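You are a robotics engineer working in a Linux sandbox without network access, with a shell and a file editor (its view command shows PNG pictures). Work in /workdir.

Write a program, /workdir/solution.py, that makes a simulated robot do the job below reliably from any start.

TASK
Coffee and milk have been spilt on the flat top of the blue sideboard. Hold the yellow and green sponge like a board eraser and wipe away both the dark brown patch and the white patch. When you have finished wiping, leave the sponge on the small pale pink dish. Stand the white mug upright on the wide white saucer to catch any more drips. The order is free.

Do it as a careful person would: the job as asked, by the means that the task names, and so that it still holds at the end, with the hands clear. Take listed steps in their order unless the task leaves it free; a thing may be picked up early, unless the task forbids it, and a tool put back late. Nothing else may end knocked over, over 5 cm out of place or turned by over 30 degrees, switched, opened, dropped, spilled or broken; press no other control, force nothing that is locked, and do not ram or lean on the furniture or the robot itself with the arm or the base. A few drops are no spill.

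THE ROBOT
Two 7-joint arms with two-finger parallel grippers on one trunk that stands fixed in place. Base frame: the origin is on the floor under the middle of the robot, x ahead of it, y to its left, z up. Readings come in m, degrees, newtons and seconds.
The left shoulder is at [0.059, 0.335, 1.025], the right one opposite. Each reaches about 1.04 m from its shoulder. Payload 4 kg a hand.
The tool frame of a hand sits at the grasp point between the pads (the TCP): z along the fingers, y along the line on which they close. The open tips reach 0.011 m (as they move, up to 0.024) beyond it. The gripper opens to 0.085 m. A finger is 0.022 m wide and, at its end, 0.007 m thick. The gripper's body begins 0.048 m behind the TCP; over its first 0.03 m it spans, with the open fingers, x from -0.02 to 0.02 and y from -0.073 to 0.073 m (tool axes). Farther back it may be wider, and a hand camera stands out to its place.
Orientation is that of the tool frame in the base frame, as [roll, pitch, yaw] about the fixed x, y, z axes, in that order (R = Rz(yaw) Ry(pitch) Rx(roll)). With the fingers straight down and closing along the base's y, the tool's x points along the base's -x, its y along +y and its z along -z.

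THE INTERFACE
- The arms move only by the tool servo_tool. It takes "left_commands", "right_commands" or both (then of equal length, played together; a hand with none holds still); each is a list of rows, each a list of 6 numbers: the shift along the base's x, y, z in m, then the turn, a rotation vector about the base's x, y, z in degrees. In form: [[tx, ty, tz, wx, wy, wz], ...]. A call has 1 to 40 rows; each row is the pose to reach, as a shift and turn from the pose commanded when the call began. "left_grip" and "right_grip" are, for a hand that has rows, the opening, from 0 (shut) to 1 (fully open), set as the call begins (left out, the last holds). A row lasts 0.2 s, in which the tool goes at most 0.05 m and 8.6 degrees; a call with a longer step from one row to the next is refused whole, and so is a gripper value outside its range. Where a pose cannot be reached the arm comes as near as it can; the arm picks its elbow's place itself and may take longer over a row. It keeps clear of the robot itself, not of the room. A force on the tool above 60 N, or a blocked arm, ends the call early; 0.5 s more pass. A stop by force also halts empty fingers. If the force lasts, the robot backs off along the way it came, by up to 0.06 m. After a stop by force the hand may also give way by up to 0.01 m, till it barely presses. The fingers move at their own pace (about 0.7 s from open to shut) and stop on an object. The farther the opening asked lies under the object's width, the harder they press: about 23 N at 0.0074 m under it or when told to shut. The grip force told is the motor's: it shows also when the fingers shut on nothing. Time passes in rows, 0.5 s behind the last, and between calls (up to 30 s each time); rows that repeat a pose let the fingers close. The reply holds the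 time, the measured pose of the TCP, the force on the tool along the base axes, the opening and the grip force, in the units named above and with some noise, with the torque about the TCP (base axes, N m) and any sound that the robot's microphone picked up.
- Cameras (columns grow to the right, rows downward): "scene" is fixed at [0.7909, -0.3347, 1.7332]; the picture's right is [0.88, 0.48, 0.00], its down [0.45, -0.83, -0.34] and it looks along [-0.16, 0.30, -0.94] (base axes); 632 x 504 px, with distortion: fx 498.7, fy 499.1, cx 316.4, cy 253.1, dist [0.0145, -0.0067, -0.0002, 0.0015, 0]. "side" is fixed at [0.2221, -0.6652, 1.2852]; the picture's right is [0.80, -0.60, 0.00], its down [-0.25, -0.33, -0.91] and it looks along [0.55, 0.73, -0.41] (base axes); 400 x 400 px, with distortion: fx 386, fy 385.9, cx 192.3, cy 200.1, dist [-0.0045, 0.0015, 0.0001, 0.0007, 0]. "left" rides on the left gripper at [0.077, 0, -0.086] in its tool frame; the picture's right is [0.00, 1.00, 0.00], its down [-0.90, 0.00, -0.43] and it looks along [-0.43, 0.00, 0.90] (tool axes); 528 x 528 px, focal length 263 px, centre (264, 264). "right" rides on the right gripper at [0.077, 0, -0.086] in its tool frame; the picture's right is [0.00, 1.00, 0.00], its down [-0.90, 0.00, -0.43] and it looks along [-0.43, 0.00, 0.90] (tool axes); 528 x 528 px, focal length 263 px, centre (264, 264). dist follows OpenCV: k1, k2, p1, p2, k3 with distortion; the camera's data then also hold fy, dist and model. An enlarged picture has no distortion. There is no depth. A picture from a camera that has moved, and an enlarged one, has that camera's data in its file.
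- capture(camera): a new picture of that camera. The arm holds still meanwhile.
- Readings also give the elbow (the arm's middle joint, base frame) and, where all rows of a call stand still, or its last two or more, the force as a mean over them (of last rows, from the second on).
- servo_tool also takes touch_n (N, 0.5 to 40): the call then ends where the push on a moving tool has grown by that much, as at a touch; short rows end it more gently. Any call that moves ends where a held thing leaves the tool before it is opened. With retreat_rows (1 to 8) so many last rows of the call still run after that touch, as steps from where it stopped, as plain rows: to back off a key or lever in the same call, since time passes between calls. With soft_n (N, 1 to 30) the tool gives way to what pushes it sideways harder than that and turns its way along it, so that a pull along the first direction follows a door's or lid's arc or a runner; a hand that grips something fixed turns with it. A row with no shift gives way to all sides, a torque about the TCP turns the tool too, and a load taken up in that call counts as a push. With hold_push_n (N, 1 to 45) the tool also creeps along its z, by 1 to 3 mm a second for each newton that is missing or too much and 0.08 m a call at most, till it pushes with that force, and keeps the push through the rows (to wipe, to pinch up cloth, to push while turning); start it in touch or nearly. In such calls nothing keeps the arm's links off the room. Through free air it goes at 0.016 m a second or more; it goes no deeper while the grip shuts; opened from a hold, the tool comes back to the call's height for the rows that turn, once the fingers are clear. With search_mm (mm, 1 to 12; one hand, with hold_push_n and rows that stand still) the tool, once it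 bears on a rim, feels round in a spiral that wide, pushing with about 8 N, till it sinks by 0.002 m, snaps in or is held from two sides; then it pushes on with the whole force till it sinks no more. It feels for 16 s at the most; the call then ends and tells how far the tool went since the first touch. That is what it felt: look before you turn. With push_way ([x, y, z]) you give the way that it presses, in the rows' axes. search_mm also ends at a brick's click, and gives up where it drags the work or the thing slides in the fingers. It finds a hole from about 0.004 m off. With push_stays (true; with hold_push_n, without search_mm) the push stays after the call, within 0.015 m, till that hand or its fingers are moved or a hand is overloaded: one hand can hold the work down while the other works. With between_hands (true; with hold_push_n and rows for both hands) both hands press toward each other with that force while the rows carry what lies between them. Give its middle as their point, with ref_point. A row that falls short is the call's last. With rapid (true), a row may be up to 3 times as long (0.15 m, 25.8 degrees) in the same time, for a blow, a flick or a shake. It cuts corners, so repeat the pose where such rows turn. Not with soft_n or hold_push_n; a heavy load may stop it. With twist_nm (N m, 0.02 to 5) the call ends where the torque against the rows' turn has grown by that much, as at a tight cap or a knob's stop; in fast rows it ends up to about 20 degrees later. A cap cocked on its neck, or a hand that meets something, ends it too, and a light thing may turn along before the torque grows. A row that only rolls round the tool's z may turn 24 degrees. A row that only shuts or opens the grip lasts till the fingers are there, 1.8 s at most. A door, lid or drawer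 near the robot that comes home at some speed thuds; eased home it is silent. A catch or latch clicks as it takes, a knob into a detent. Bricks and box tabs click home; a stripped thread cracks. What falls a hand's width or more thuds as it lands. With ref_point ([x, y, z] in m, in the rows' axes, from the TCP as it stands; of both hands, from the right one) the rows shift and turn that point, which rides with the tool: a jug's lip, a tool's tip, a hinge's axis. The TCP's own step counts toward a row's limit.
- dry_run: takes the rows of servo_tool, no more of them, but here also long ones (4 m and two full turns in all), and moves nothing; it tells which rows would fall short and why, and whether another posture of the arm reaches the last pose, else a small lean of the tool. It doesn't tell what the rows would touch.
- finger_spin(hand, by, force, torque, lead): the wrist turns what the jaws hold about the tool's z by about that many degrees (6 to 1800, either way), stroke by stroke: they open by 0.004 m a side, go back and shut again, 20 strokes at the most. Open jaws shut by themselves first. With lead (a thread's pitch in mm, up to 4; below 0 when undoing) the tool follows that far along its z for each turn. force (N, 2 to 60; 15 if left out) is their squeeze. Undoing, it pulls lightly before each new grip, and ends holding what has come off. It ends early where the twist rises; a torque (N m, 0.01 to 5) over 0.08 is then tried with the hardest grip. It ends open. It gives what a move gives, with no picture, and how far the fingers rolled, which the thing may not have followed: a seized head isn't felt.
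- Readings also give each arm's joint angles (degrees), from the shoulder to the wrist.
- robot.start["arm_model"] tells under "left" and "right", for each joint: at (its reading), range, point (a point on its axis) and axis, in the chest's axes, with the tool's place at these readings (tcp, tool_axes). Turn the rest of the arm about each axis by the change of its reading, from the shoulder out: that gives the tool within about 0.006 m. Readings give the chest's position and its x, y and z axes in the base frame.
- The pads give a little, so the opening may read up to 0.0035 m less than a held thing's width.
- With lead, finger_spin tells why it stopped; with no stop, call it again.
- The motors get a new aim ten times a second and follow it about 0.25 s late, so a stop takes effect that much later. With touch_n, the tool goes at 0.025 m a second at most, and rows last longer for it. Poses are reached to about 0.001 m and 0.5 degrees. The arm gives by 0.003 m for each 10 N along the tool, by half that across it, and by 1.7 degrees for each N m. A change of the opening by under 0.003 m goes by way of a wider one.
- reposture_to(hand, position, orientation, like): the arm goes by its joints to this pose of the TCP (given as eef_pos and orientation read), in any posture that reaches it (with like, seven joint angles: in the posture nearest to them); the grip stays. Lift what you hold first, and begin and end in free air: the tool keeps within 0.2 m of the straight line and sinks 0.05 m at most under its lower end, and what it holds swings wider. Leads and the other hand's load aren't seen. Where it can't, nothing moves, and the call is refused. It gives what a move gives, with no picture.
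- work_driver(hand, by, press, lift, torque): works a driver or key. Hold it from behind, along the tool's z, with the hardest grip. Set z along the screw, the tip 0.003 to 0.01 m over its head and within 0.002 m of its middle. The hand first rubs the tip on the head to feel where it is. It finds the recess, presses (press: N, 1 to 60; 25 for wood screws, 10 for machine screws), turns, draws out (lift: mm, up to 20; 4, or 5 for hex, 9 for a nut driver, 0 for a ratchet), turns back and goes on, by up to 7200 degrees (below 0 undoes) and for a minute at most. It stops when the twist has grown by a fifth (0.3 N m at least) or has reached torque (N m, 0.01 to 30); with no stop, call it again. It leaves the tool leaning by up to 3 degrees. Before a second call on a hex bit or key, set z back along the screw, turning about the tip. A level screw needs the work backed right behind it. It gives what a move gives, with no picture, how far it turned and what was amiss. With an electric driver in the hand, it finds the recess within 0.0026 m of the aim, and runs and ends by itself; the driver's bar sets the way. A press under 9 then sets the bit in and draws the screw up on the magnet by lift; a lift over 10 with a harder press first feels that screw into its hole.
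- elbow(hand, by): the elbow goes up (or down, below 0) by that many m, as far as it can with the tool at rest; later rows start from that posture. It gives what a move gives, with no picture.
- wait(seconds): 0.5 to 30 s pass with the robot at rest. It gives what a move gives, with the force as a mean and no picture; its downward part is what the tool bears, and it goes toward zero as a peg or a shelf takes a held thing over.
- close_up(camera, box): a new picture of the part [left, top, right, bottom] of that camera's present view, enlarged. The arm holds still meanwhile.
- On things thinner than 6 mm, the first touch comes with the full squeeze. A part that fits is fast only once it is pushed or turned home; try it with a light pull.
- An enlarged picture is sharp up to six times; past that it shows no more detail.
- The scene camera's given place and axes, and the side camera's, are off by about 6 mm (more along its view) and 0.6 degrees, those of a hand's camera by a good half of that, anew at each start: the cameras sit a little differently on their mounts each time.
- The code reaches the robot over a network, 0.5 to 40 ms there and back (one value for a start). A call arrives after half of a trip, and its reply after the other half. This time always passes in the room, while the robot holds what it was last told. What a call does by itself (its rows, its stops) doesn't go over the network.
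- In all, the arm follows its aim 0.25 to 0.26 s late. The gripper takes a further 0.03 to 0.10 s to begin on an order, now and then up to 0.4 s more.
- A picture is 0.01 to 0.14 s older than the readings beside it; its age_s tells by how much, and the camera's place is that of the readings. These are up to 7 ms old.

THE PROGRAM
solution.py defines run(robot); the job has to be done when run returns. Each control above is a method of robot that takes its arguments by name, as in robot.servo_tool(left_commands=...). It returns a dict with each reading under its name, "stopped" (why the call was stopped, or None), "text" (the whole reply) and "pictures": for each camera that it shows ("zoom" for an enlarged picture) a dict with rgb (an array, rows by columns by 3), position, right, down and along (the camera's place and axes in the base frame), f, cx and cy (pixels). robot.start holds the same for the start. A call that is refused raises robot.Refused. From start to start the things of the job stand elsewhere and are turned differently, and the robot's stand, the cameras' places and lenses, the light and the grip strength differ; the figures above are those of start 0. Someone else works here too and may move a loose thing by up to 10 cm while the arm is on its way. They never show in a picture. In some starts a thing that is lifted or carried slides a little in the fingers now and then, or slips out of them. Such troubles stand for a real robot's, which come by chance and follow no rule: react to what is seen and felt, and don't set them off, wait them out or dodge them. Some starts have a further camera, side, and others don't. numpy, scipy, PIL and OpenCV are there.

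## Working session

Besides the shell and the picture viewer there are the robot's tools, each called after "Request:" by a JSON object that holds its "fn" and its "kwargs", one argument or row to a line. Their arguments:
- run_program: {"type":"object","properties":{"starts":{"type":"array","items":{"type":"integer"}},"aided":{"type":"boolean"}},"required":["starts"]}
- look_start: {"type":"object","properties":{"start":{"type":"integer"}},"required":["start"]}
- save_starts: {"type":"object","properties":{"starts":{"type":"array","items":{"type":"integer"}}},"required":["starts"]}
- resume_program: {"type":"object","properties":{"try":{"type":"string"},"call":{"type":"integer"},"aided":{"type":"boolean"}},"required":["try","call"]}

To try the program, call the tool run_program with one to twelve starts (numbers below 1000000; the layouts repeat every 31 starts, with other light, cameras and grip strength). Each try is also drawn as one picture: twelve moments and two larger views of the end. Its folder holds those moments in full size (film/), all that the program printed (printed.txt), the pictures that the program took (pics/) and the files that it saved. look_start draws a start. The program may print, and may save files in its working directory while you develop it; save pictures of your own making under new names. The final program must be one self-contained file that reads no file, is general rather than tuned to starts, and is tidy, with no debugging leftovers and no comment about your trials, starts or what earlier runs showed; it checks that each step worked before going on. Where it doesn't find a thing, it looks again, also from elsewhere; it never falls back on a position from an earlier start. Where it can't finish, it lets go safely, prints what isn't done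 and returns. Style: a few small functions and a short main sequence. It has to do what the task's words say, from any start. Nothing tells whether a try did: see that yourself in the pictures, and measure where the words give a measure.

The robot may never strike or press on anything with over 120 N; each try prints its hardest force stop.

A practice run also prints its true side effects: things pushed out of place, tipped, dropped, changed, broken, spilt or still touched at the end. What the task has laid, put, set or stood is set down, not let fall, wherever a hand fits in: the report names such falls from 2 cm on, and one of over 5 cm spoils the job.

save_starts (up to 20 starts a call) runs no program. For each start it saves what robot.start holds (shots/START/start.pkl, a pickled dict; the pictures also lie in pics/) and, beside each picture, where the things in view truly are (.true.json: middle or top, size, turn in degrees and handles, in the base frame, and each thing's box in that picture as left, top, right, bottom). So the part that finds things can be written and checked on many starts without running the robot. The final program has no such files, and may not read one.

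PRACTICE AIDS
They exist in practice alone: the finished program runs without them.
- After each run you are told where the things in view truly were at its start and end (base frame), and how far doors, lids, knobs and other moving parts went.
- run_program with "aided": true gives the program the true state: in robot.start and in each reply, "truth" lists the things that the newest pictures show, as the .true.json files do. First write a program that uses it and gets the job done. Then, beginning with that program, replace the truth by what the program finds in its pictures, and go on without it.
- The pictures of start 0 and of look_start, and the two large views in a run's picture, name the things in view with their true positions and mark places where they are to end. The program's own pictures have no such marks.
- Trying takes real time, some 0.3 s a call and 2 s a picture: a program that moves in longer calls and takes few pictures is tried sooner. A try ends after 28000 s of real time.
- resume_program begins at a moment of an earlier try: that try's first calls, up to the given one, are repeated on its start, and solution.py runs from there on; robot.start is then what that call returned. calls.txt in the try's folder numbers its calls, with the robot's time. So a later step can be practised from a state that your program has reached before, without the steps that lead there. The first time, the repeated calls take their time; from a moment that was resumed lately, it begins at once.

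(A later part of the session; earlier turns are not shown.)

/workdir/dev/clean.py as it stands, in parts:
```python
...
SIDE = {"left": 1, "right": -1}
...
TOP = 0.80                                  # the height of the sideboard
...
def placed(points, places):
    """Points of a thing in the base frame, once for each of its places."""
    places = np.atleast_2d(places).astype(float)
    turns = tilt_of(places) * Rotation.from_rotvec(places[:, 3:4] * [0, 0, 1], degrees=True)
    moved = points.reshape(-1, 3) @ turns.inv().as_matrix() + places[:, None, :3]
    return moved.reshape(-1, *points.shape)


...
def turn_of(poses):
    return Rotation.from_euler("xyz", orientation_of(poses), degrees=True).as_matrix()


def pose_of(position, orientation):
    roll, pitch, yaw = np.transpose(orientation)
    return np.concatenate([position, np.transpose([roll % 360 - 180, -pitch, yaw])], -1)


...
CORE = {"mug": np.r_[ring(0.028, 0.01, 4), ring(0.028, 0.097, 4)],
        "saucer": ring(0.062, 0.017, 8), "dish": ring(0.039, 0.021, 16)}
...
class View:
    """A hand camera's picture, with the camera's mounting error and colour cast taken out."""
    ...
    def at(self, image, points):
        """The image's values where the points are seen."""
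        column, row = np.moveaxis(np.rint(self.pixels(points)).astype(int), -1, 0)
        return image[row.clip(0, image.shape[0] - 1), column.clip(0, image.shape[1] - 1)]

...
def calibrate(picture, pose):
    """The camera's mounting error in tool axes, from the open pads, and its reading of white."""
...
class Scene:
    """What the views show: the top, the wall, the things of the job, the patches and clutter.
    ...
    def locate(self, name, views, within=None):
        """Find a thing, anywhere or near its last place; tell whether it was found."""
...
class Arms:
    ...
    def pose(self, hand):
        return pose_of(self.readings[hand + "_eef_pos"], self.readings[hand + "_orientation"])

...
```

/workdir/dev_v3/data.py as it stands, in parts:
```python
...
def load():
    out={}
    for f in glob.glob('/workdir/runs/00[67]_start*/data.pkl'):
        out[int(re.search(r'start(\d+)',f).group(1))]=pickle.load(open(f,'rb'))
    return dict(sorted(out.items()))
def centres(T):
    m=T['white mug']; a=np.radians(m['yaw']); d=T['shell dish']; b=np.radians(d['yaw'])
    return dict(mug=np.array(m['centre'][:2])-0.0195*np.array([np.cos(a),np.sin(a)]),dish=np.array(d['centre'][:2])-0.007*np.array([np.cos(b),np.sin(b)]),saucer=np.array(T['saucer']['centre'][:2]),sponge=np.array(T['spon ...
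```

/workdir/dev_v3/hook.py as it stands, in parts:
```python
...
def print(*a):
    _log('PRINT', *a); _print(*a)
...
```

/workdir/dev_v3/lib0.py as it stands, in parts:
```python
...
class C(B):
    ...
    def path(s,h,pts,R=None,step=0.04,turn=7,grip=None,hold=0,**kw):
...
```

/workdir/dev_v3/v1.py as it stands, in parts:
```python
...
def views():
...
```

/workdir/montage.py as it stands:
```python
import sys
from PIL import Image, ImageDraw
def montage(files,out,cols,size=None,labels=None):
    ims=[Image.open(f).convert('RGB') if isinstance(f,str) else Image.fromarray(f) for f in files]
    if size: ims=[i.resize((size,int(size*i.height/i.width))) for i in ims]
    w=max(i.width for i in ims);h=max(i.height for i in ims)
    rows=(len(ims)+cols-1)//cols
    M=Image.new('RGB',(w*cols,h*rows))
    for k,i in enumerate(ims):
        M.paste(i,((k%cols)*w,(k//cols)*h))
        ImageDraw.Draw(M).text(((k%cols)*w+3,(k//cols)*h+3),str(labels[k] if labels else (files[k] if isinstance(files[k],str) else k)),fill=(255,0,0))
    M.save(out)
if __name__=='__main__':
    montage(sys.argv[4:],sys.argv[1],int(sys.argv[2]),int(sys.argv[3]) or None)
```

View /workdir/runs/027_start25/film.png

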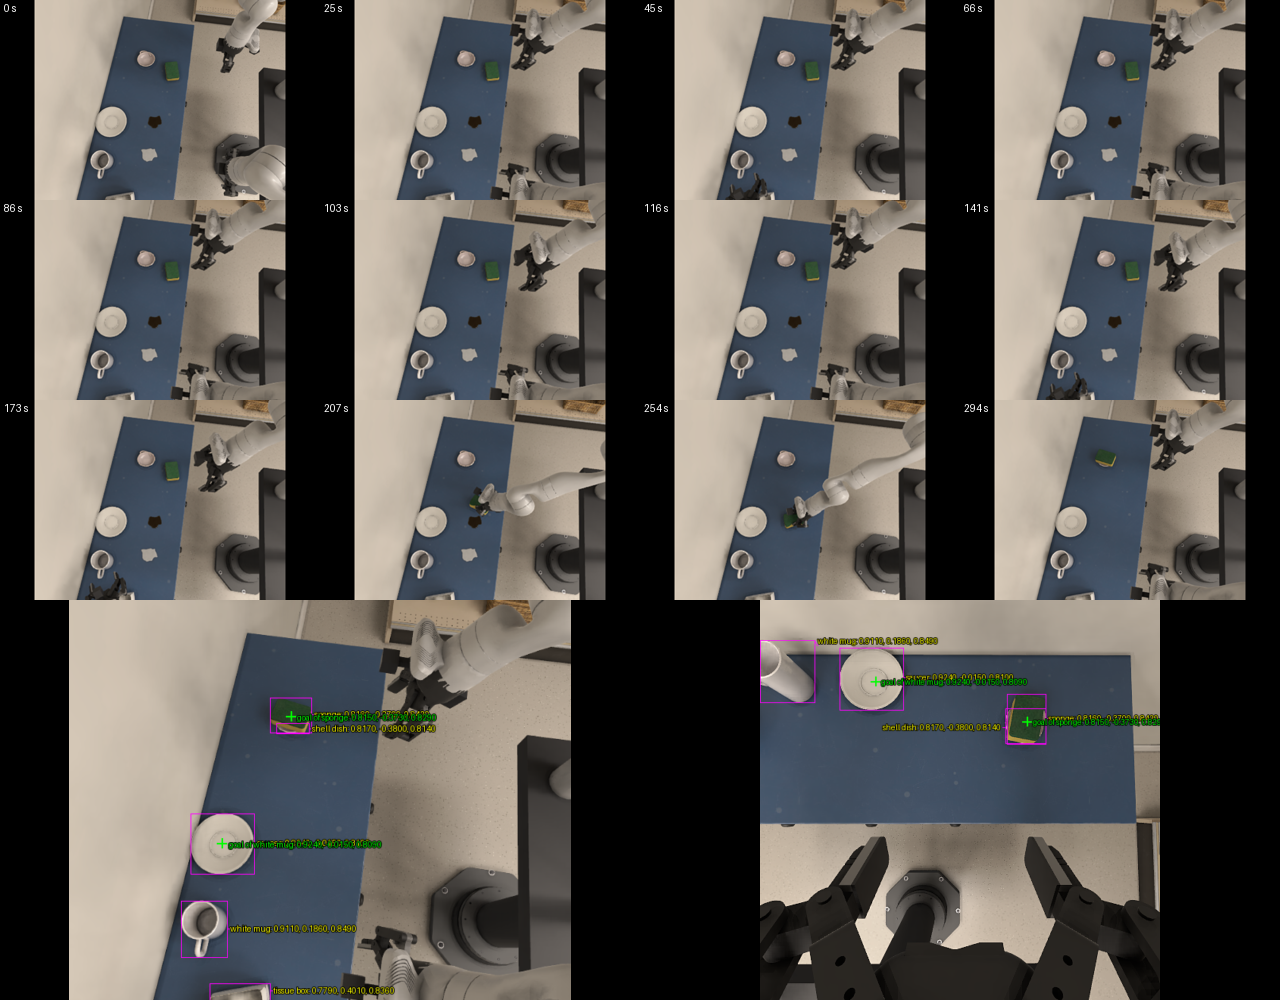

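```bash
cd /workdir && cat runs/027_start25/pics/013_left.json; echo; python3 montage.py m0.png 3 0 runs/027_start25/pics/007_left.png runs/027_start25/pics/008_right.png runs/027_start25/pics/013_left.png runs/027_start25/pics/074_left.png runs/027_start25/pics/078_left.png runs/027_start25/pics/103_left.png
```

```text
{"position": [0.8442, 0.2647, 1.0618], "right": [-0.8191, -0.5737, 0.0011], "down": [-0.499, 0.7115, -0.4947], "along": [0.283, -0.4058, -0.8691], "f": 262.9, "cx": 264.0, "cy": 264.0, "age_s": 0.023}
```

View /workdir/m0.png

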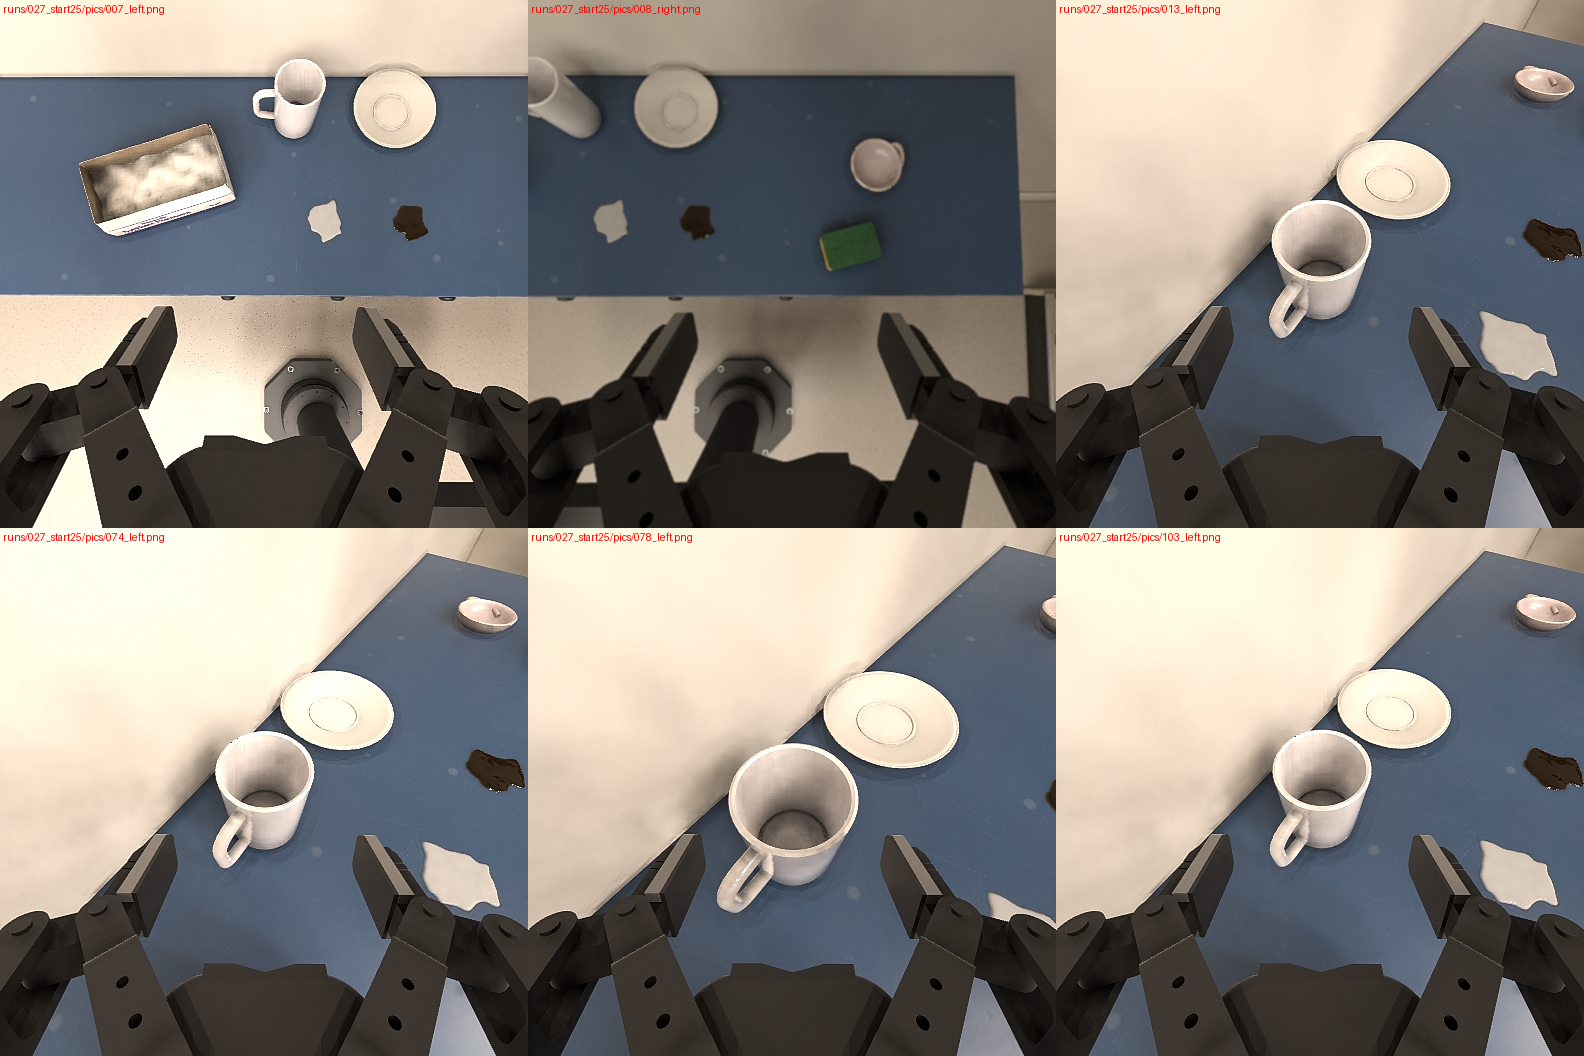

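```bash
cd /workdir && cat > dev/pv.py <<'EOF'
"""load the pictures of an unhooked run as views"""
import sys,json,glob,os; sys.path.insert(0,'/workdir'); sys.path.insert(0,'/workdir/dev')
from clean import *
from PIL import Image
from montage import montage
np.set_printoptions(precision=3,suppress=True,linewidth=220)
def pic(path):
    d=json.load(open(path[:-4]+'.json')); d={k:np.array(v) if isinstance(v,list) else v for k,v in d.items()}
    d['rgb']=np.array(Image.open(path).convert('RGB')); return d
def tool_pose(p):
    C=np.array([[0,1,0],[-0.9026,0,-0.4305],[-0.4305,0,0.9026]])
    A=np.array([p['right'],p['down'],p['along']])
    U,_,Vt=np.linalg.svd(A.T@C); R=U@Vt
    pos=p['position']-R@[0.077,0,-0.086]
    return pose_of(pos,Rotation.from_matrix(R).as_euler('xyz',degrees=True))
def run_views(run):
    cams={}; out=[]
    for f in sorted(glob.glob(f'/workdir/runs/{run}/pics/*.png')):
        n,hand=os.path.basename(f)[:-4].split('_')
        if n=='000' or hand not in SIDE: continue
        p=pic(f); pose=tool_pose(p)
        if hand not in cams: cams[hand]=calibrate(p,pose)
        v=View(p,turn_of(pose)@cams[hand][0],cams[hand][1]); v.rgb=p['rgb']; v.name=n+hand[0]; v.white=cams[hand][1]; out.append(v)
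    return out,cams
if __name__=='__main__':
    V,cams=run_views(sys.argv[1])
    print({h:(c[0],np.exp(c[1])-20) for h,c in cams.items()})
    S=Scene(V[:2]); print(S.things)
    ims=[]
    for v in V[:3]:
        im=v.rgb.copy(); im[v.pink]=(255,0,255); im[v.blue]=(0,0,255); ims.append(im)
    print(S.locate('mug',[V[2]],0.025))
    montage(ims,'m0.png',3)
EOF
python3 dev/pv.py 027_start25; cat dev/t_scene.py; ls shots | wc -l
```

```text
{'left': (array([ 0.001, -0.   , -0.003]), array([254.683, 241.543, 217.314], dtype=float32)), 'right': (array([0.002, 0.002, 0.   ]), array([168.37 , 155.024, 137.317], dtype=float32))}
{'sponge': array([  0.67 ,  -0.325,   0.8  , -74.608,  -0.   ,  -0.   ]), 'saucer': array([ 0.925, -0.011,  0.8  , 34.547,  0.   ,  0.   ]), 'mug': array([ 0.91 ,  0.168,  0.8  , 96.   ,  0.   ,  0.   ]), 'dish': array([  0.814,  -0.371,   0.8  , -37.311,   0.   ,   0.   ])}
False
import sys,time; sys.path.insert(0,'/workdir/dev')
from data import *
exec(open('/workdir/dev/p1_vision.py').read()+open('/workdir/dev/p2_scene.py').read())
np.set_printoptions(precision=3,suppress=True,linewidth=220)
D=load()
def mk(s):
    cal={}
    for k in('sl','sr'):
        p=D[s][k]; pose=p['pose']*[1,1,1,1,-1,1]-[0,0,0,180,0,0]; cal[p['hand']]=calibrate(p,pose)
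    out={}
    for k,p in D[s].items():
        pose=p['pose']*[1,1,1,1,-1,1]-[0,0,0,180,0,0]; sh,w=cal[p['hand']]; out[k]=View(p,turn_of(pose)@sh,w)
    return out
if __name__=='__main__':
  from montage import montage
  ims=[]
  for s in D:
    VV=mk(s); t=time.time(); sc=Scene([VV['sl'],VV['sr']]); T=D[s]['sr']['truth']; c=centres(T)
    print(s,'wall %.3f'%sc.wall,{n:round(float(distance(p,c[n])*1000),1) for n,p in sc.things.items()},'yaw',(sc.things['mug'][3]-T['white mug']['yaw']+180)%360-180,[(np.round(p.mean(0)[:2],3).tolist(),round(len(p)*CELL**2*1e4)) for p in sc.patches.values()],list(sc.patches),len(sc.clutter),'%.1f'%(time.time()-t))
    im=np.zeros(MAP.shape,np.uint8); im[sc.inset>0]=(40,60,120)
    def dot(P,col):
        i=np.rint((P[:,:2]-MAP[0,0,:2])/CELL).astype(int); im[i[:,0],i[:,1]]=col
    for p in sc.patches.values(): dot(p,(255,255,0))
    dot(sc.clutter,(255,0,0))
    for n,p in sc.things.items(): dot(placed(SOLID[n],p)[0],(255,255,255))
    b=T.get('tissue box')
    if b: dot(placed(grid(np.linspace(-.5,.5,40)*b['size'][0],[-b['size'][1]/2,b['size'][1]/2],[0]),np.r_[b['centre'],b['yaw'],0,0])[0],(0,255,0))
    ims.append(im[::-1,::-1].copy())
  montage(ims,'/workdir/m0.png',3,None,list(D))
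60
```

View /workdir/m0.png

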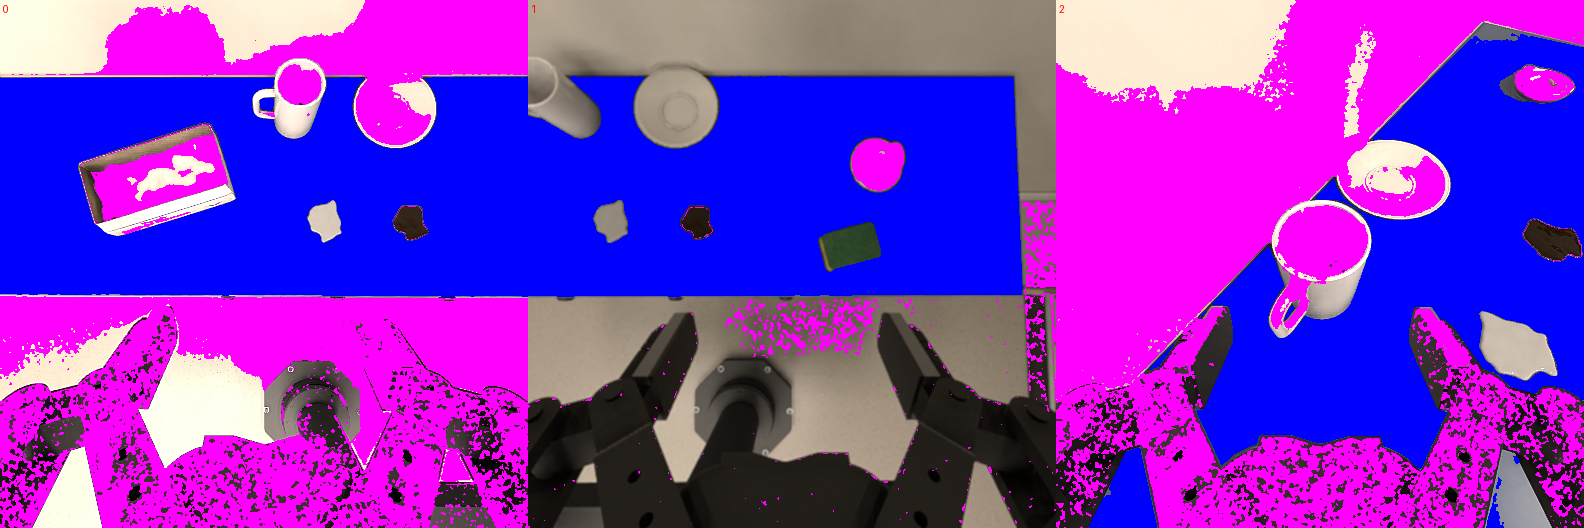

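```bash
cd /workdir && cat > dev/t_expo.py <<'EOF'
import sys; sys.path.insert(0,'/workdir/dev')
from pv import *
seen=set(); R=[]
for run in sorted(os.listdir('runs'))[::-1]:
    st=run.split('start')[-1]
    fs=sorted(glob.glob(f'runs/{run}/pics/*.png'))
    for hand in SIDE:
        c=[f for f in fs if f.endswith(hand+'.png') and not os.path.basename(f).startswith('000')]
        if not c or (st,hand) in seen: continue
        p=pic(c[0]); pose=tool_pose(p)
        if abs(pose[2]-1.168)>0.01 or abs(pose[4]-28)>2: continue
        seen.add((st,hand))
        up=p['rgb'][:285].reshape(-1,3).astype(float)
        w=np.median(up[up[:,0]>=np.percentile(up[:,0],85)],0)
        blue=up[up[:,2]>up[:,0]*1.15]
        R.append((w[0],run,hand,w,(up.max(1)>=252).mean(),np.median(blue,0),c[0]))
R.sort(key=lambda r:r[0])
print(len(R))
for r in R[:8]+R[-14:]: print(r[1],r[2],r[3],'clip %.3f'%r[4],r[5])
W=np.array([r[3] for r in R]); print(np.percentile(W[:,0],[0,5,25,50,75,95,100]))
L=np.log(W+20); print('r-g',np.percentile(L[:,0]-L[:,1],[0,5,50,95,100]),'b-r',np.percentile(L[:,2]-L[:,0],[0,5,50,95,100]))
montage([r[6] for r in R[:4]+R[-4:]],'m0.png',4,400)
EOF
python3 dev/t_expo.py; nproc; ls runs/*/views.pkl | wc -l
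```

```text
198
017_start170 right [107.  99.  89.] clip 0.000 [29. 36. 44.]
027_start21 left [143. 143. 141.] clip 0.000 [43. 57. 76.]
026_start317 left [145. 137. 126.] clip 0.000 [44. 55. 68.]
021_start233 left [154. 144. 134.] clip 0.000 [45. 55. 70.]
017_start157 right [157. 159. 156.] clip 0.000 [45. 60. 79.]
015_start97 right [158. 153. 144.] clip 0.000 [48. 61. 77.]
021_start256 right [160. 153. 148.] clip 0.000 [47. 59. 77.]
017_start160 right [160. 151. 141.] clip 0.000 [48. 59. 74.]
009_start2 left [224. 204. 182.] clip 0.005 [70. 81. 97.]
026_start325 left [225. 211. 186.] clip 0.004 [70. 84. 99.]
012_start102 right [225. 212. 193.] clip 0.005 [ 71.  86. 104.]
011_start42 left [225. 197. 174.] clip 0.002 [70. 78. 93.]
012_start49 right [226. 205. 183.] clip 0.002 [71. 83. 98.]
020_start172 right [229. 206. 179.] clip 0.003 [69. 79. 92.]
016_start125 left [230. 210. 193.] clip 0.003 [ 70.  82. 101.]
021_start218 left [231. 213. 193.] clip 0.004 [ 71.  84. 102.]
017_start160 left [231. 216. 195.] clip 0.027 [67. 81. 98.]
016_start138 left [231. 219. 204.] clip 0.006 [ 71.  86. 107.]
017_start173 right [238. 216. 196.] clip 0.015 [ 72.  84. 101.]
015_start103 left [242. 231. 195.] clip 0.021 [ 77.  95. 107.]
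020_start172 left [249. 230. 204.] clip 0.073 [ 80.  95. 112.]
027_start25 left [255. 243. 218.] clip 0.181 [ 84.  98. 118.]
[107.   163.55 177.25 191.   207.   225.15 255.  ]
r-g [-0.011  0.005  0.045  0.09   0.121] b-r [-0.236 -0.192 -0.112 -0.027  0.   ]
2
99
```

View /workdir/m0.png

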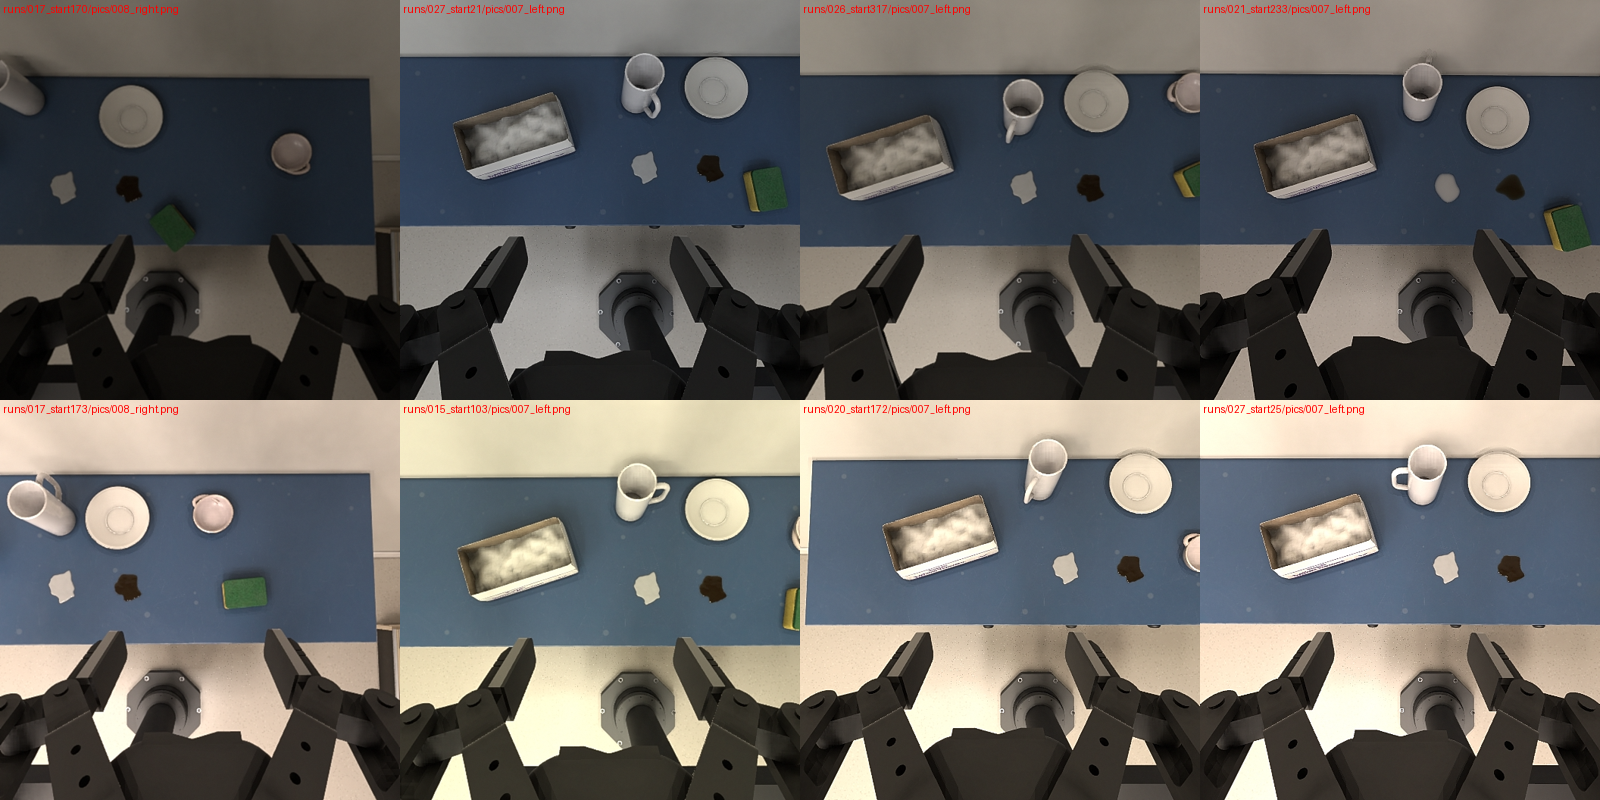

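```bash
cd /workdir && cat > dev/t_expo2.py <<'EOF'
import sys; sys.path.insert(0,'/workdir/dev')
from pv import *
seen=set(); R=[]
for run in sorted(os.listdir('runs'))[::-1]:
    st=run.split('start')[-1]
    fs=sorted(glob.glob(f'runs/{run}/pics/*.png'))
    for hand in SIDE:
        c=[f for f in fs if f.endswith(hand+'.png') and not os.path.basename(f).startswith('000')]
        if not c or (st,hand) in seen: continue
        p=pic(c[0]); pose=tool_pose(p)
        if abs(pose[2]-1.168)>0.01 or abs(pose[4]-28)>2: continue
        seen.add((st,hand))
        v=View(p); up=v.colour[:285].reshape(-1,3)
        w=np.median(up[up[:,0]>=np.percentile(up[:,0],85)],0)
        b=np.median(v.colour[140:260].reshape(-1,3),0)
        R.append(np.r_[w,b])
R=np.array(R); ok=np.exp(R[:,0])-20<240
for off in (20,10,0,-5):
    Q=np.log(np.exp(R[ok])-20+off); d=Q[:,:3]-Q[:,3:]
    print(off,'mean',d.mean(0),'sd',d.std(0),'r-g sd %.4f'%(d[:,0]-d[:,1]).std(),np.percentile(d[:,0]-d[:,1],[0,50,100]),'b-r sd %.4f'%(d[:,2]-d[:,0]).std(),np.percentile(d[:,2]-d[:,0],[0,50,100]))
EOF
python3 dev/t_expo2.py; python3 - <<'EOF'
import pickle
R=pickle.load(open('/workdir/runs/026_start310/views.pkl','rb'))
print(len(R)); print(R[0]['truth']); print([ (r['picture']['position']) for r in R])
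EOF
cat dev/data.py
```

```text
20 mean [0.963 0.758 0.523] sd [0.025 0.027 0.028] r-g sd 0.0058 [0.188 0.206 0.22 ] b-r sd 0.0099 [-0.458 -0.442 -0.397]
10 mean [1.048 0.82  0.563] sd [0.027 0.029 0.03 ] r-g sd 0.0066 [0.207 0.229 0.244] b-r sd 0.0110 [-0.503 -0.487 -0.444]
0 mean [1.151 0.893 0.609] sd [0.034 0.033 0.033] r-g sd 0.0100 [0.229 0.259 0.287] b-r sd 0.0165 [-0.605 -0.543 -0.485]
-5 mean [1.211 0.935 0.635] sd [0.041 0.037 0.035] r-g sd 0.0132 [0.241 0.276 0.329] b-r sd 0.0217 [-0.681 -0.578 -0.509]
12
{'sponge': {'name': 'sponge', 'centre': [0.684, -0.175, 0.816], 'corners': [[0.659, -0.223, 0.817], [0.718, -0.217, 0.803], [0.709, -0.128, 0.803], [0.649, -0.134, 0.803]], 'top_z': 0.832}, 'shell dish': {'name': 'shell dish', 'centre': [0.831, -0.313, 0.814], 'size': [0.103, 0.093, 0.027], 'yaw': 166.0, 'tilt': 0, 'foot_top_z': [0.8, 0.827]}, 'white mug': {'name': 'white mug', 'centre': [0.842, 0.133, 0.849], 'size': [0.115, 0.076, 0.097], 'yaw': 102.0, 'tilt': 0, 'foot_top_z': [0.8, 0.897], 'handles': [[0.832, 0.182, 0.855]]}, 'saucer': {'name': 'saucer', 'centre': [0.851, -0.111, 0.81], 'size': [0.15, 0.148, 0.02], 'yaw': 156.0, 'tilt': 0, 'foot_top_z': [0.8, 0.82]}, 'tissue box': {'name': 'tissue box', 'centre': [0.729, 0.401, 0.836], 'size': [0.232, 0.118, 0.072], 'yaw': -72.0, 'tilt': 0, 'foot_top_z': [0.8, 0.872]}}
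[array([0.6165, 0.2196, 1.2795]), array([ 0.6164, -0.2209,  1.2797]), array([ 0.7722, -0.0113,  1.0563]), array([0.7968, 0.0267, 1.0134]), array([0.5936, 0.2409, 1.2822]), array([0.6143, 0.2215, 1.2794]), array([ 0.6159, -0.2209,  1.2788]), array([ 0.6849, -0.2088,  1.0629]), array([ 0.6826, -0.1812,  0.9975]), array([0.5953, 0.0363, 1.2807]), array([0.6176, 0.2207, 1.2796]), array([ 0.6177, -0.2179,  1.2815])]
import pickle,glob,re,numpy as np,sys
sys.path.insert(0,'/workdir'); sys.path.insert(0,'/workdir/dev')
def load():
    out={}
    for f in glob.glob('/workdir/runs/00[67]_start*/data.pkl'):
        out[int(re.search(r'start(\d+)',f).group(1))]=pickle.load(open(f,'rb'))
    return dict(sorted(out.items()))
def centres(T):
    m=T['white mug']; a=np.radians(m['yaw']); d=T['shell dish']; b=np.radians(d['yaw'])
    return dict(mug=np.array(m['centre'][:2])-0.0195*np.array([np.cos(a),np.sin(a)]),dish=np.array(d['centre'][:2])-0.007*np.array([np.cos(b),np.sin(b)]),saucer=np.array(T['saucer']['centre'][:2]),sponge=np.array(T['sponge']['centre'][:2]))
```

```bash
cd /workdir && cat > dev/t_pink.py <<'EOF'
import sys,pickle; sys.path.insert(0,'/workdir/dev')
from pv import *
from data import centres
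def expose(rgb,gain,rng=np.random.default_rng(0)):
    x=rgb*gain
    if gain<1: x=x+rng.normal(0,1.2*np.sqrt(1-gain**2),rgb.shape)
    return np.rint(x).clip(0,255).astype(np.uint8)
def wA(v):
    up=v.colour[:285].reshape(-1,3); return np.median(up[up[:,0]>np.percentile(up[:,0],85)-1e-6],0)
def wB(v):
    return np.median(v.colour[140:260].reshape(-1,3),0)+[0.963,0.758,0.523]
def wC(v):
    up=v.colour[:285].reshape(-1,3); top=np.median(v.colour[140:260].reshape(-1,3),0)
    pale=up[(up[:,0]>top[0]+0.5)&(up.max(1)<np.log(268))]
    return np.median(pale-pale[:,:1],0)+top[0]+0.963
runs=sorted(glob.glob('runs/*/views.pkl'))[-60:]
D=[pickle.load(open(f,'rb')) for f in runs]
for target in (70,110,None,270,310,350):
  out={}
  for R in D:
    for r in R[:2]:
        p=dict(r['picture']); g=1 if target is None else target/(np.exp(r['white'][0])-20)
        p['rgb']=expose(p['rgb'],g); v0=View(p,r['shift'])
        T=dict(R[0]['truth']); T.update(R[1]['truth'])
        try: c=centres(T)
        except KeyError: continue
        for k,f in (('A',wA),('B',wB),('C',wC)):
            w=f(v0)
            for n in CORE:
                pts=placed(CORE[n],np.r_[c[n],TOP,0,0,0])[0]
                if not v0.at(v0.clear,pts).all(): continue
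                col=v0.at(v0.colour,pts)-w
                out.setdefault((k,n),[]).append(np.median(col[:,0]-col[:,1]))
  print('target',target)
  for k in 'ABC': print('  ',k,*[f"{n} {np.nanpercentile(out[k,n],[0,5,50,95,100])}" for n in CORE])
EOF
python3 dev/t_pink.py
```

```text
target 70
   A mug [-0.016 -0.011 -0.003  0.004  0.008] saucer [-0.01  -0.007 -0.001  0.005  0.008] dish [0.037 0.04  0.046 0.052 0.054]
   B mug [-0.074 -0.067 -0.057 -0.046 -0.035] saucer [-0.069 -0.062 -0.052 -0.042 -0.035] dish [-0.024 -0.014 -0.003  0.005  0.018]
   C mug [-0.016 -0.01  -0.003  0.005  0.009] saucer [-0.009 -0.005 -0.     0.006  0.008] dish [0.038 0.04  0.047 0.052 0.055]
target 110
   A mug [-0.01  -0.008 -0.003  0.003  0.006] saucer [-0.007 -0.005 -0.     0.003  0.006] dish [0.043 0.045 0.05  0.057 0.064]
   B mug [-0.046 -0.04  -0.03  -0.02  -0.014] saucer [-0.047 -0.036 -0.026 -0.017 -0.012] dish [0.008 0.017 0.028 0.035 0.051]
   C mug [-0.01  -0.008 -0.002  0.003  0.006] saucer [-0.006 -0.004 -0.     0.004  0.005] dish [0.043 0.046 0.051 0.058 0.062]
target None
   A mug [-0.007 -0.006 -0.001  0.003  0.007] saucer [-0.005 -0.003 -0.     0.002  0.004] dish [0.047 0.049 0.055 0.063 0.066]
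   B mug [-0.021 -0.013 -0.002  0.006  0.011] saucer [-0.018 -0.011  0.     0.006  0.009] dish [0.036 0.044 0.059 0.065 0.072]
   C mug [-0.007 -0.006 -0.001  0.004  0.007] saucer [-0.003 -0.002 -0.     0.002  0.004] dish [0.048 0.05  0.056 0.063 0.065]
target 270
   A mug [-0.004  0.001  0.03   0.046  0.05 ] saucer [-0.046 -0.028  0.     0.033  0.04 ] dish [0.026 0.049 0.092 0.112 0.121]
   B mug [-0.019 -0.008  0.008  0.019  0.023] saucer [-0.084 -0.066 -0.017  0.016  0.038] dish [-0.     0.036  0.069  0.092  0.102]
   C mug [-0.02  -0.014 -0.004  0.003  0.007] saucer [-0.095 -0.076 -0.03  -0.001  0.01 ] dish [-0.004  0.026  0.053  0.065  0.069]
target 310
   A mug [-0.003  0.     0.023  0.072  0.084] saucer [-0.001  0.     0.     0.     0.   ] dish [0.    0.003 0.052 0.123 0.153]
   B mug [-0.037 -0.032  0.002  0.021  0.029] saucer [-0.111 -0.082 -0.024  0.017  0.038] dish [-0.035 -0.022  0.023  0.077  0.106]
   C mug [-0.056 -0.043 -0.016 -0.001  0.003] saucer [-0.126 -0.099 -0.046 -0.009  0.001] dish [-0.075 -0.04  -0.002  0.047  0.065]
target 350
   A mug [-0.     0.     0.001  0.044  0.072] saucer [0. 0. 0. 0. 0.] dish [0.    0.    0.002 0.045 0.1  ]
   B mug [-0.093 -0.062 -0.008  0.022  0.032] saucer [-0.108 -0.08  -0.019  0.022  0.044] dish [-0.088 -0.065 -0.013  0.031  0.065]
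   C mug [-0.105 -0.076 -0.031 -0.001  0.006] saucer [-0.123 -0.098 -0.047 -0.012 -0.001] dish [-0.111 -0.083 -0.037 -0.002  0.028]
```

Request:
{"fn": "save_starts", "kwargs": {
  "starts": [5000,5001,5002,5003,5004,5005,5006,5007,5008,5009,5010,5011,5012,5013,5014,5015,5016,5017,5018,5019]
}}

```text
shots/5000: start.pkl, pics/000_scene.true.json, pics/000_right.true.json, pics/000_left.true.json, pics/000_side.true.json
shots/5001: start.pkl, pics/000_scene.true.json, pics/000_right.true.json, pics/000_left.true.json, pics/000_side.true.json
shots/5002: start.pkl, pics/000_scene.true.json, pics/000_right.true.json, pics/000_left.true.json, pics/000_side.true.json
shots/5003: start.pkl, pics/000_scene.true.json, pics/000_right.true.json, pics/000_left.true.json, pics/000_side.true.json
shots/5004: start.pkl, pics/000_scene.true.json, pics/000_right.true.json, pics/000_left.true.json, pics/000_side.true.json
shots/5005: start.pkl, pics/000_scene.true.json, pics/000_right.true.json, pics/000_left.true.json, pics/000_side.true.json
shots/5006: start.pkl, pics/000_scene.true.json, pics/000_right.true.json, pics/000_left.true.json, pics/000_side.true.json
shots/5007: start.pkl, pics/000_scene.true.json, pics/000_right.true.json, pics/000_left.true.json, pics/000_side.true.json
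shots/5008: start.pkl, pics/000_scene.true.json, pics/000_right.true.json, pics/000_left.true.json, pics/000_side.true.json
shots/5009: start.pkl, pics/000_scene.true.json, pics/000_right.true.json, pics/000_left.true.json, pics/000_side.true.json
shots/5010: start.pkl, pics/000_scene.true.json, pics/000_right.true.json, pics/000_left.true.json, pics/000_side.true.json
shots/5011: start.pkl, pics/000_scene.true.json, pics/000_right.true.json, pics/000_left.true.json, pics/000_side.true.json
shots/5012: start.pkl, pics/000_scene.true.json, pics/000_right.true.json, pics/000_left.true.json, pics/000_side.true.json
shots/5013: start.pkl, pics/000_scene.true.json, pics/000_right.true.json, pics/000_left.true.json, pics/000_side.true.json
shots/5014: start.pkl, pics/000_scene.true.json, pics/000_right.true.json, pics/000_left.true.json, pics/000_side.true.json
shots/5015: start.pkl, pics/000_scene.true.json, pics/000_right.true.json, pics/000_left.true.json, pics/000_side.true.json
shots/5016: start.pkl, pics/000_scene.true.json, pics/000_right.true.json, pics/000_left.true.json, pics/000_side.true.json
shots/5017: start.pkl, pics/000_scene.true.json, pics/000_right.true.json, pics/000_left.true.json, pics/000_side.true.json
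shots/5018: start.pkl, pics/000_scene.true.json, pics/000_right.true.json, pics/000_left.true.json, pics/000_side.true.json
shots/5019: start.pkl, pics/000_scene.true.json, pics/000_right.true.json, pics/000_left.true.json, pics/000_side.true.json
```

Request:
{"fn": "save_starts", "kwargs": {
  "starts": [5020,5021,5022,5023,5024,5025,5026,5027,5028,5029,5030,5031,5032,5033,5034,5035,5036,5037,5038,5039]
}}

```text
shots/5020: start.pkl, pics/000_scene.true.json, pics/000_right.true.json, pics/000_left.true.json, pics/000_side.true.json
shots/5021: start.pkl, pics/000_scene.true.json, pics/000_right.true.json, pics/000_left.true.json, pics/000_side.true.json
shots/5022: start.pkl, pics/000_scene.true.json, pics/000_right.true.json, pics/000_left.true.json, pics/000_side.true.json
shots/5023: start.pkl, pics/000_scene.true.json, pics/000_right.true.json, pics/000_left.true.json, pics/000_side.true.json
shots/5024: start.pkl, pics/000_scene.true.json, pics/000_right.true.json, pics/000_left.true.json, pics/000_side.true.json
shots/5025: start.pkl, pics/000_scene.true.json, pics/000_right.true.json, pics/000_left.true.json, pics/000_side.true.json
shots/5026: start.pkl, pics/000_scene.true.json, pics/000_right.true.json, pics/000_left.true.json, pics/000_side.true.json
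shots/5027: start.pkl, pics/000_scene.true.json, pics/000_right.true.json, pics/000_left.true.json, pics/000_side.true.json
shots/5028: start.pkl, pics/000_scene.true.json, pics/000_right.true.json, pics/000_left.true.json, pics/000_side.true.json
shots/5029: start.pkl, pics/000_scene.true.json, pics/000_right.true.json, pics/000_left.true.json, pics/000_side.true.json
shots/5030: start.pkl, pics/000_scene.true.json, pics/000_right.true.json, pics/000_left.true.json, pics/000_side.true.json
shots/5031: start.pkl, pics/000_scene.true.json, pics/000_right.true.json, pics/000_left.true.json, pics/000_side.true.json
shots/5032: start.pkl, pics/000_scene.true.json, pics/000_right.true.json, pics/000_left.true.json, pics/000_side.true.json
shots/5033: start.pkl, pics/000_scene.true.json, pics/000_right.true.json, pics/000_left.true.json, pics/000_side.true.json
shots/5034: start.pkl, pics/000_scene.true.json, pics/000_right.true.json, pics/000_left.true.json, pics/000_side.true.json
shots/5035: start.pkl, pics/000_scene.true.json, pics/000_right.true.json, pics/000_left.true.json, pics/000_side.true.json
shots/5036: start.pkl, pics/000_scene.true.json, pics/000_right.true.json, pics/000_left.true.json, pics/000_side.true.json
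shots/5037: start.pkl, pics/000_scene.true.json, pics/000_right.true.json, pics/000_left.true.json, pics/000_side.true.json
shots/5038: start.pkl, pics/000_scene.true.json, pics/000_right.true.json, pics/000_left.true.json, pics/000_side.true.json
shots/5039: start.pkl, pics/000_scene.true.json, pics/000_right.true.json, pics/000_left.true.json, pics/000_side.true.json
```

Request:
{"fn": "save_starts", "kwargs": {
  "starts": [5040,5041,5042,5043,5044,5045,5046,5047,5048,5049,5050,5051,5052,5053,5054,5055,5056,5057,5058,5059]
}}

```text
shots/5040: start.pkl, pics/000_scene.true.json, pics/000_right.true.json, pics/000_left.true.json, pics/000_side.true.json
shots/5041: start.pkl, pics/000_scene.true.json, pics/000_right.true.json, pics/000_left.true.json, pics/000_side.true.json
shots/5042: start.pkl, pics/000_scene.true.json, pics/000_right.true.json, pics/000_left.true.json, pics/000_side.true.json
shots/5043: start.pkl, pics/000_scene.true.json, pics/000_right.true.json, pics/000_left.true.json, pics/000_side.true.json
shots/5044: start.pkl, pics/000_scene.true.json, pics/000_right.true.json, pics/000_left.true.json, pics/000_side.true.json
shots/5045: start.pkl, pics/000_scene.true.json, pics/000_right.true.json, pics/000_left.true.json, pics/000_side.true.json
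shots/5046: start.pkl, pics/000_scene.true.json, pics/000_right.true.json, pics/000_left.true.json, pics/000_side.true.json
shots/5047: start.pkl, pics/000_scene.true.json, pics/000_right.true.json, pics/000_left.true.json, pics/000_side.true.json
shots/5048: start.pkl, pics/000_scene.true.json, pics/000_right.true.json, pics/000_left.true.json, pics/000_side.true.json
shots/5049: start.pkl, pics/000_scene.true.json, pics/000_right.true.json, pics/000_left.true.json, pics/000_side.true.json
shots/5050: start.pkl, pics/000_scene.true.json, pics/000_right.true.json, pics/000_left.true.json, pics/000_side.true.json
shots/5051: start.pkl, pics/000_scene.true.json, pics/000_right.true.json, pics/000_left.true.json, pics/000_side.true.json
shots/5052: start.pkl, pics/000_scene.true.json, pics/000_right.true.json, pics/000_left.true.json, pics/000_side.true.json
shots/5053: start.pkl, pics/000_scene.true.json, pics/000_right.true.json, pics/000_left.true.json, pics/000_side.true.json
shots/5054: start.pkl, pics/000_scene.true.json, pics/000_right.true.json, pics/000_left.true.json, pics/000_side.true.json
shots/5055: start.pkl, pics/000_scene.true.json, pics/000_right.true.json, pics/000_left.true.json, pics/000_side.true.json
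shots/5056: start.pkl, pics/000_scene.true.json, pics/000_right.true.json, pics/000_left.true.json, pics/000_side.true.json
shots/5057: start.pkl, pics/000_scene.true.json, pics/000_right.true.json, pics/000_left.true.json, pics/000_side.true.json
shots/5058: start.pkl, pics/000_scene.true.json, pics/000_right.true.json, pics/000_left.true.json, pics/000_side.true.json
shots/5059: start.pkl, pics/000_scene.true.json, pics/000_right.true.json, pics/000_left.true.json, pics/000_side.true.json
```

Request:
{"fn": "save_starts", "kwargs": {
  "starts": [5060,5061,5062,5063,5064,5065,5066,5067,5068,5069,5070,5071,5072,5073,5074,5075,5076,5077,5078,5079]
}}

```text
shots/5060: start.pkl, pics/000_scene.true.json, pics/000_right.true.json, pics/000_left.true.json, pics/000_side.true.json
shots/5061: start.pkl, pics/000_scene.true.json, pics/000_right.true.json, pics/000_left.true.json, pics/000_side.true.json
shots/5062: start.pkl, pics/000_scene.true.json, pics/000_right.true.json, pics/000_left.true.json, pics/000_side.true.json
shots/5063: start.pkl, pics/000_scene.true.json, pics/000_right.true.json, pics/000_left.true.json, pics/000_side.true.json
shots/5064: start.pkl, pics/000_scene.true.json, pics/000_right.true.json, pics/000_left.true.json, pics/000_side.true.json
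shots/5065: start.pkl, pics/000_scene.true.json, pics/000_right.true.json, pics/000_left.true.json, pics/000_side.true.json
shots/5066: start.pkl, pics/000_scene.true.json, pics/000_right.true.json, pics/000_left.true.json, pics/000_side.true.json
shots/5067: start.pkl, pics/000_scene.true.json, pics/000_right.true.json, pics/000_left.true.json, pics/000_side.true.json
shots/5068: start.pkl, pics/000_scene.true.json, pics/000_right.true.json, pics/000_left.true.json, pics/000_side.true.json
shots/5069: start.pkl, pics/000_scene.true.json, pics/000_right.true.json, pics/000_left.true.json, pics/000_side.true.json
shots/5070: start.pkl, pics/000_scene.true.json, pics/000_right.true.json, pics/000_left.true.json, pics/000_side.true.json
shots/5071: start.pkl, pics/000_scene.true.json, pics/000_right.true.json, pics/000_left.true.json, pics/000_side.true.json
shots/5072: start.pkl, pics/000_scene.true.json, pics/000_right.true.json, pics/000_left.true.json, pics/000_side.true.json
shots/5073: start.pkl, pics/000_scene.true.json, pics/000_right.true.json, pics/000_left.true.json, pics/000_side.true.json
shots/5074: start.pkl, pics/000_scene.true.json, pics/000_right.true.json, pics/000_left.true.json, pics/000_side.true.json
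shots/5075: start.pkl, pics/000_scene.true.json, pics/000_right.true.json, pics/000_left.true.json, pics/000_side.true.json
shots/5076: start.pkl, pics/000_scene.true.json, pics/000_right.true.json, pics/000_left.true.json, pics/000_side.true.json
shots/5077: start.pkl, pics/000_scene.true.json, pics/000_right.true.json, pics/000_left.true.json, pics/000_side.true.json
shots/5078: start.pkl, pics/000_scene.true.json, pics/000_right.true.json, pics/000_left.true.json, pics/000_side.true.json
shots/5079: start.pkl, pics/000_scene.true.json, pics/000_right.true.json, pics/000_left.true.json, pics/000_side.true.json
```

Request:
{"fn": "save_starts", "kwargs": {
  "starts": [5080,5081,5082,5083,5084,5085,5086,5087,5088,5089,5090,5091,5092,5093,5094,5095,5096,5097,5098,5099]
}}

```text
shots/5080: start.pkl, pics/000_scene.true.json, pics/000_right.true.json, pics/000_left.true.json, pics/000_side.true.json
shots/5081: start.pkl, pics/000_scene.true.json, pics/000_right.true.json, pics/000_left.true.json, pics/000_side.true.json
shots/5082: start.pkl, pics/000_scene.true.json, pics/000_right.true.json, pics/000_left.true.json, pics/000_side.true.json
shots/5083: start.pkl, pics/000_scene.true.json, pics/000_right.true.json, pics/000_left.true.json, pics/000_side.true.json
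shots/5084: start.pkl, pics/000_scene.true.json, pics/000_right.true.json, pics/000_left.true.json, pics/000_side.true.json
shots/5085: start.pkl, pics/000_scene.true.json, pics/000_right.true.json, pics/000_left.true.json, pics/000_side.true.json
shots/5086: start.pkl, pics/000_scene.true.json, pics/000_right.true.json, pics/000_left.true.json, pics/000_side.true.json
shots/5087: start.pkl, pics/000_scene.true.json, pics/000_right.true.json, pics/000_left.true.json, pics/000_side.true.json
shots/5088: start.pkl, pics/000_scene.true.json, pics/000_right.true.json, pics/000_left.true.json, pics/000_side.true.json
shots/5089: start.pkl, pics/000_scene.true.json, pics/000_right.true.json, pics/000_left.true.json, pics/000_side.true.json
shots/5090: start.pkl, pics/000_scene.true.json, pics/000_right.true.json, pics/000_left.true.json, pics/000_side.true.json
shots/5091: start.pkl, pics/000_scene.true.json, pics/000_right.true.json, pics/000_left.true.json, pics/000_side.true.json
shots/5092: start.pkl, pics/000_scene.true.json, pics/000_right.true.json, pics/000_left.true.json, pics/000_side.true.json
shots/5093: start.pkl, pics/000_scene.true.json, pics/000_right.true.json, pics/000_left.true.json, pics/000_side.true.json
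shots/5094: start.pkl, pics/000_scene.true.json, pics/000_right.true.json, pics/000_left.true.json, pics/000_side.true.json
shots/5095: start.pkl, pics/000_scene.true.json, pics/000_right.true.json, pics/000_left.true.json, pics/000_side.true.json
shots/5096: start.pkl, pics/000_scene.true.json, pics/000_right.true.json, pics/000_left.true.json, pics/000_side.true.json
shots/5097: start.pkl, pics/000_scene.true.json, pics/000_right.true.json, pics/000_left.true.json, pics/000_side.true.json
shots/5098: start.pkl, pics/000_scene.true.json, pics/000_right.true.json, pics/000_left.true.json, pics/000_side.true.json
shots/5099: start.pkl, pics/000_scene.true.json, pics/000_right.true.json, pics/000_left.true.json, pics/000_side.true.json
```

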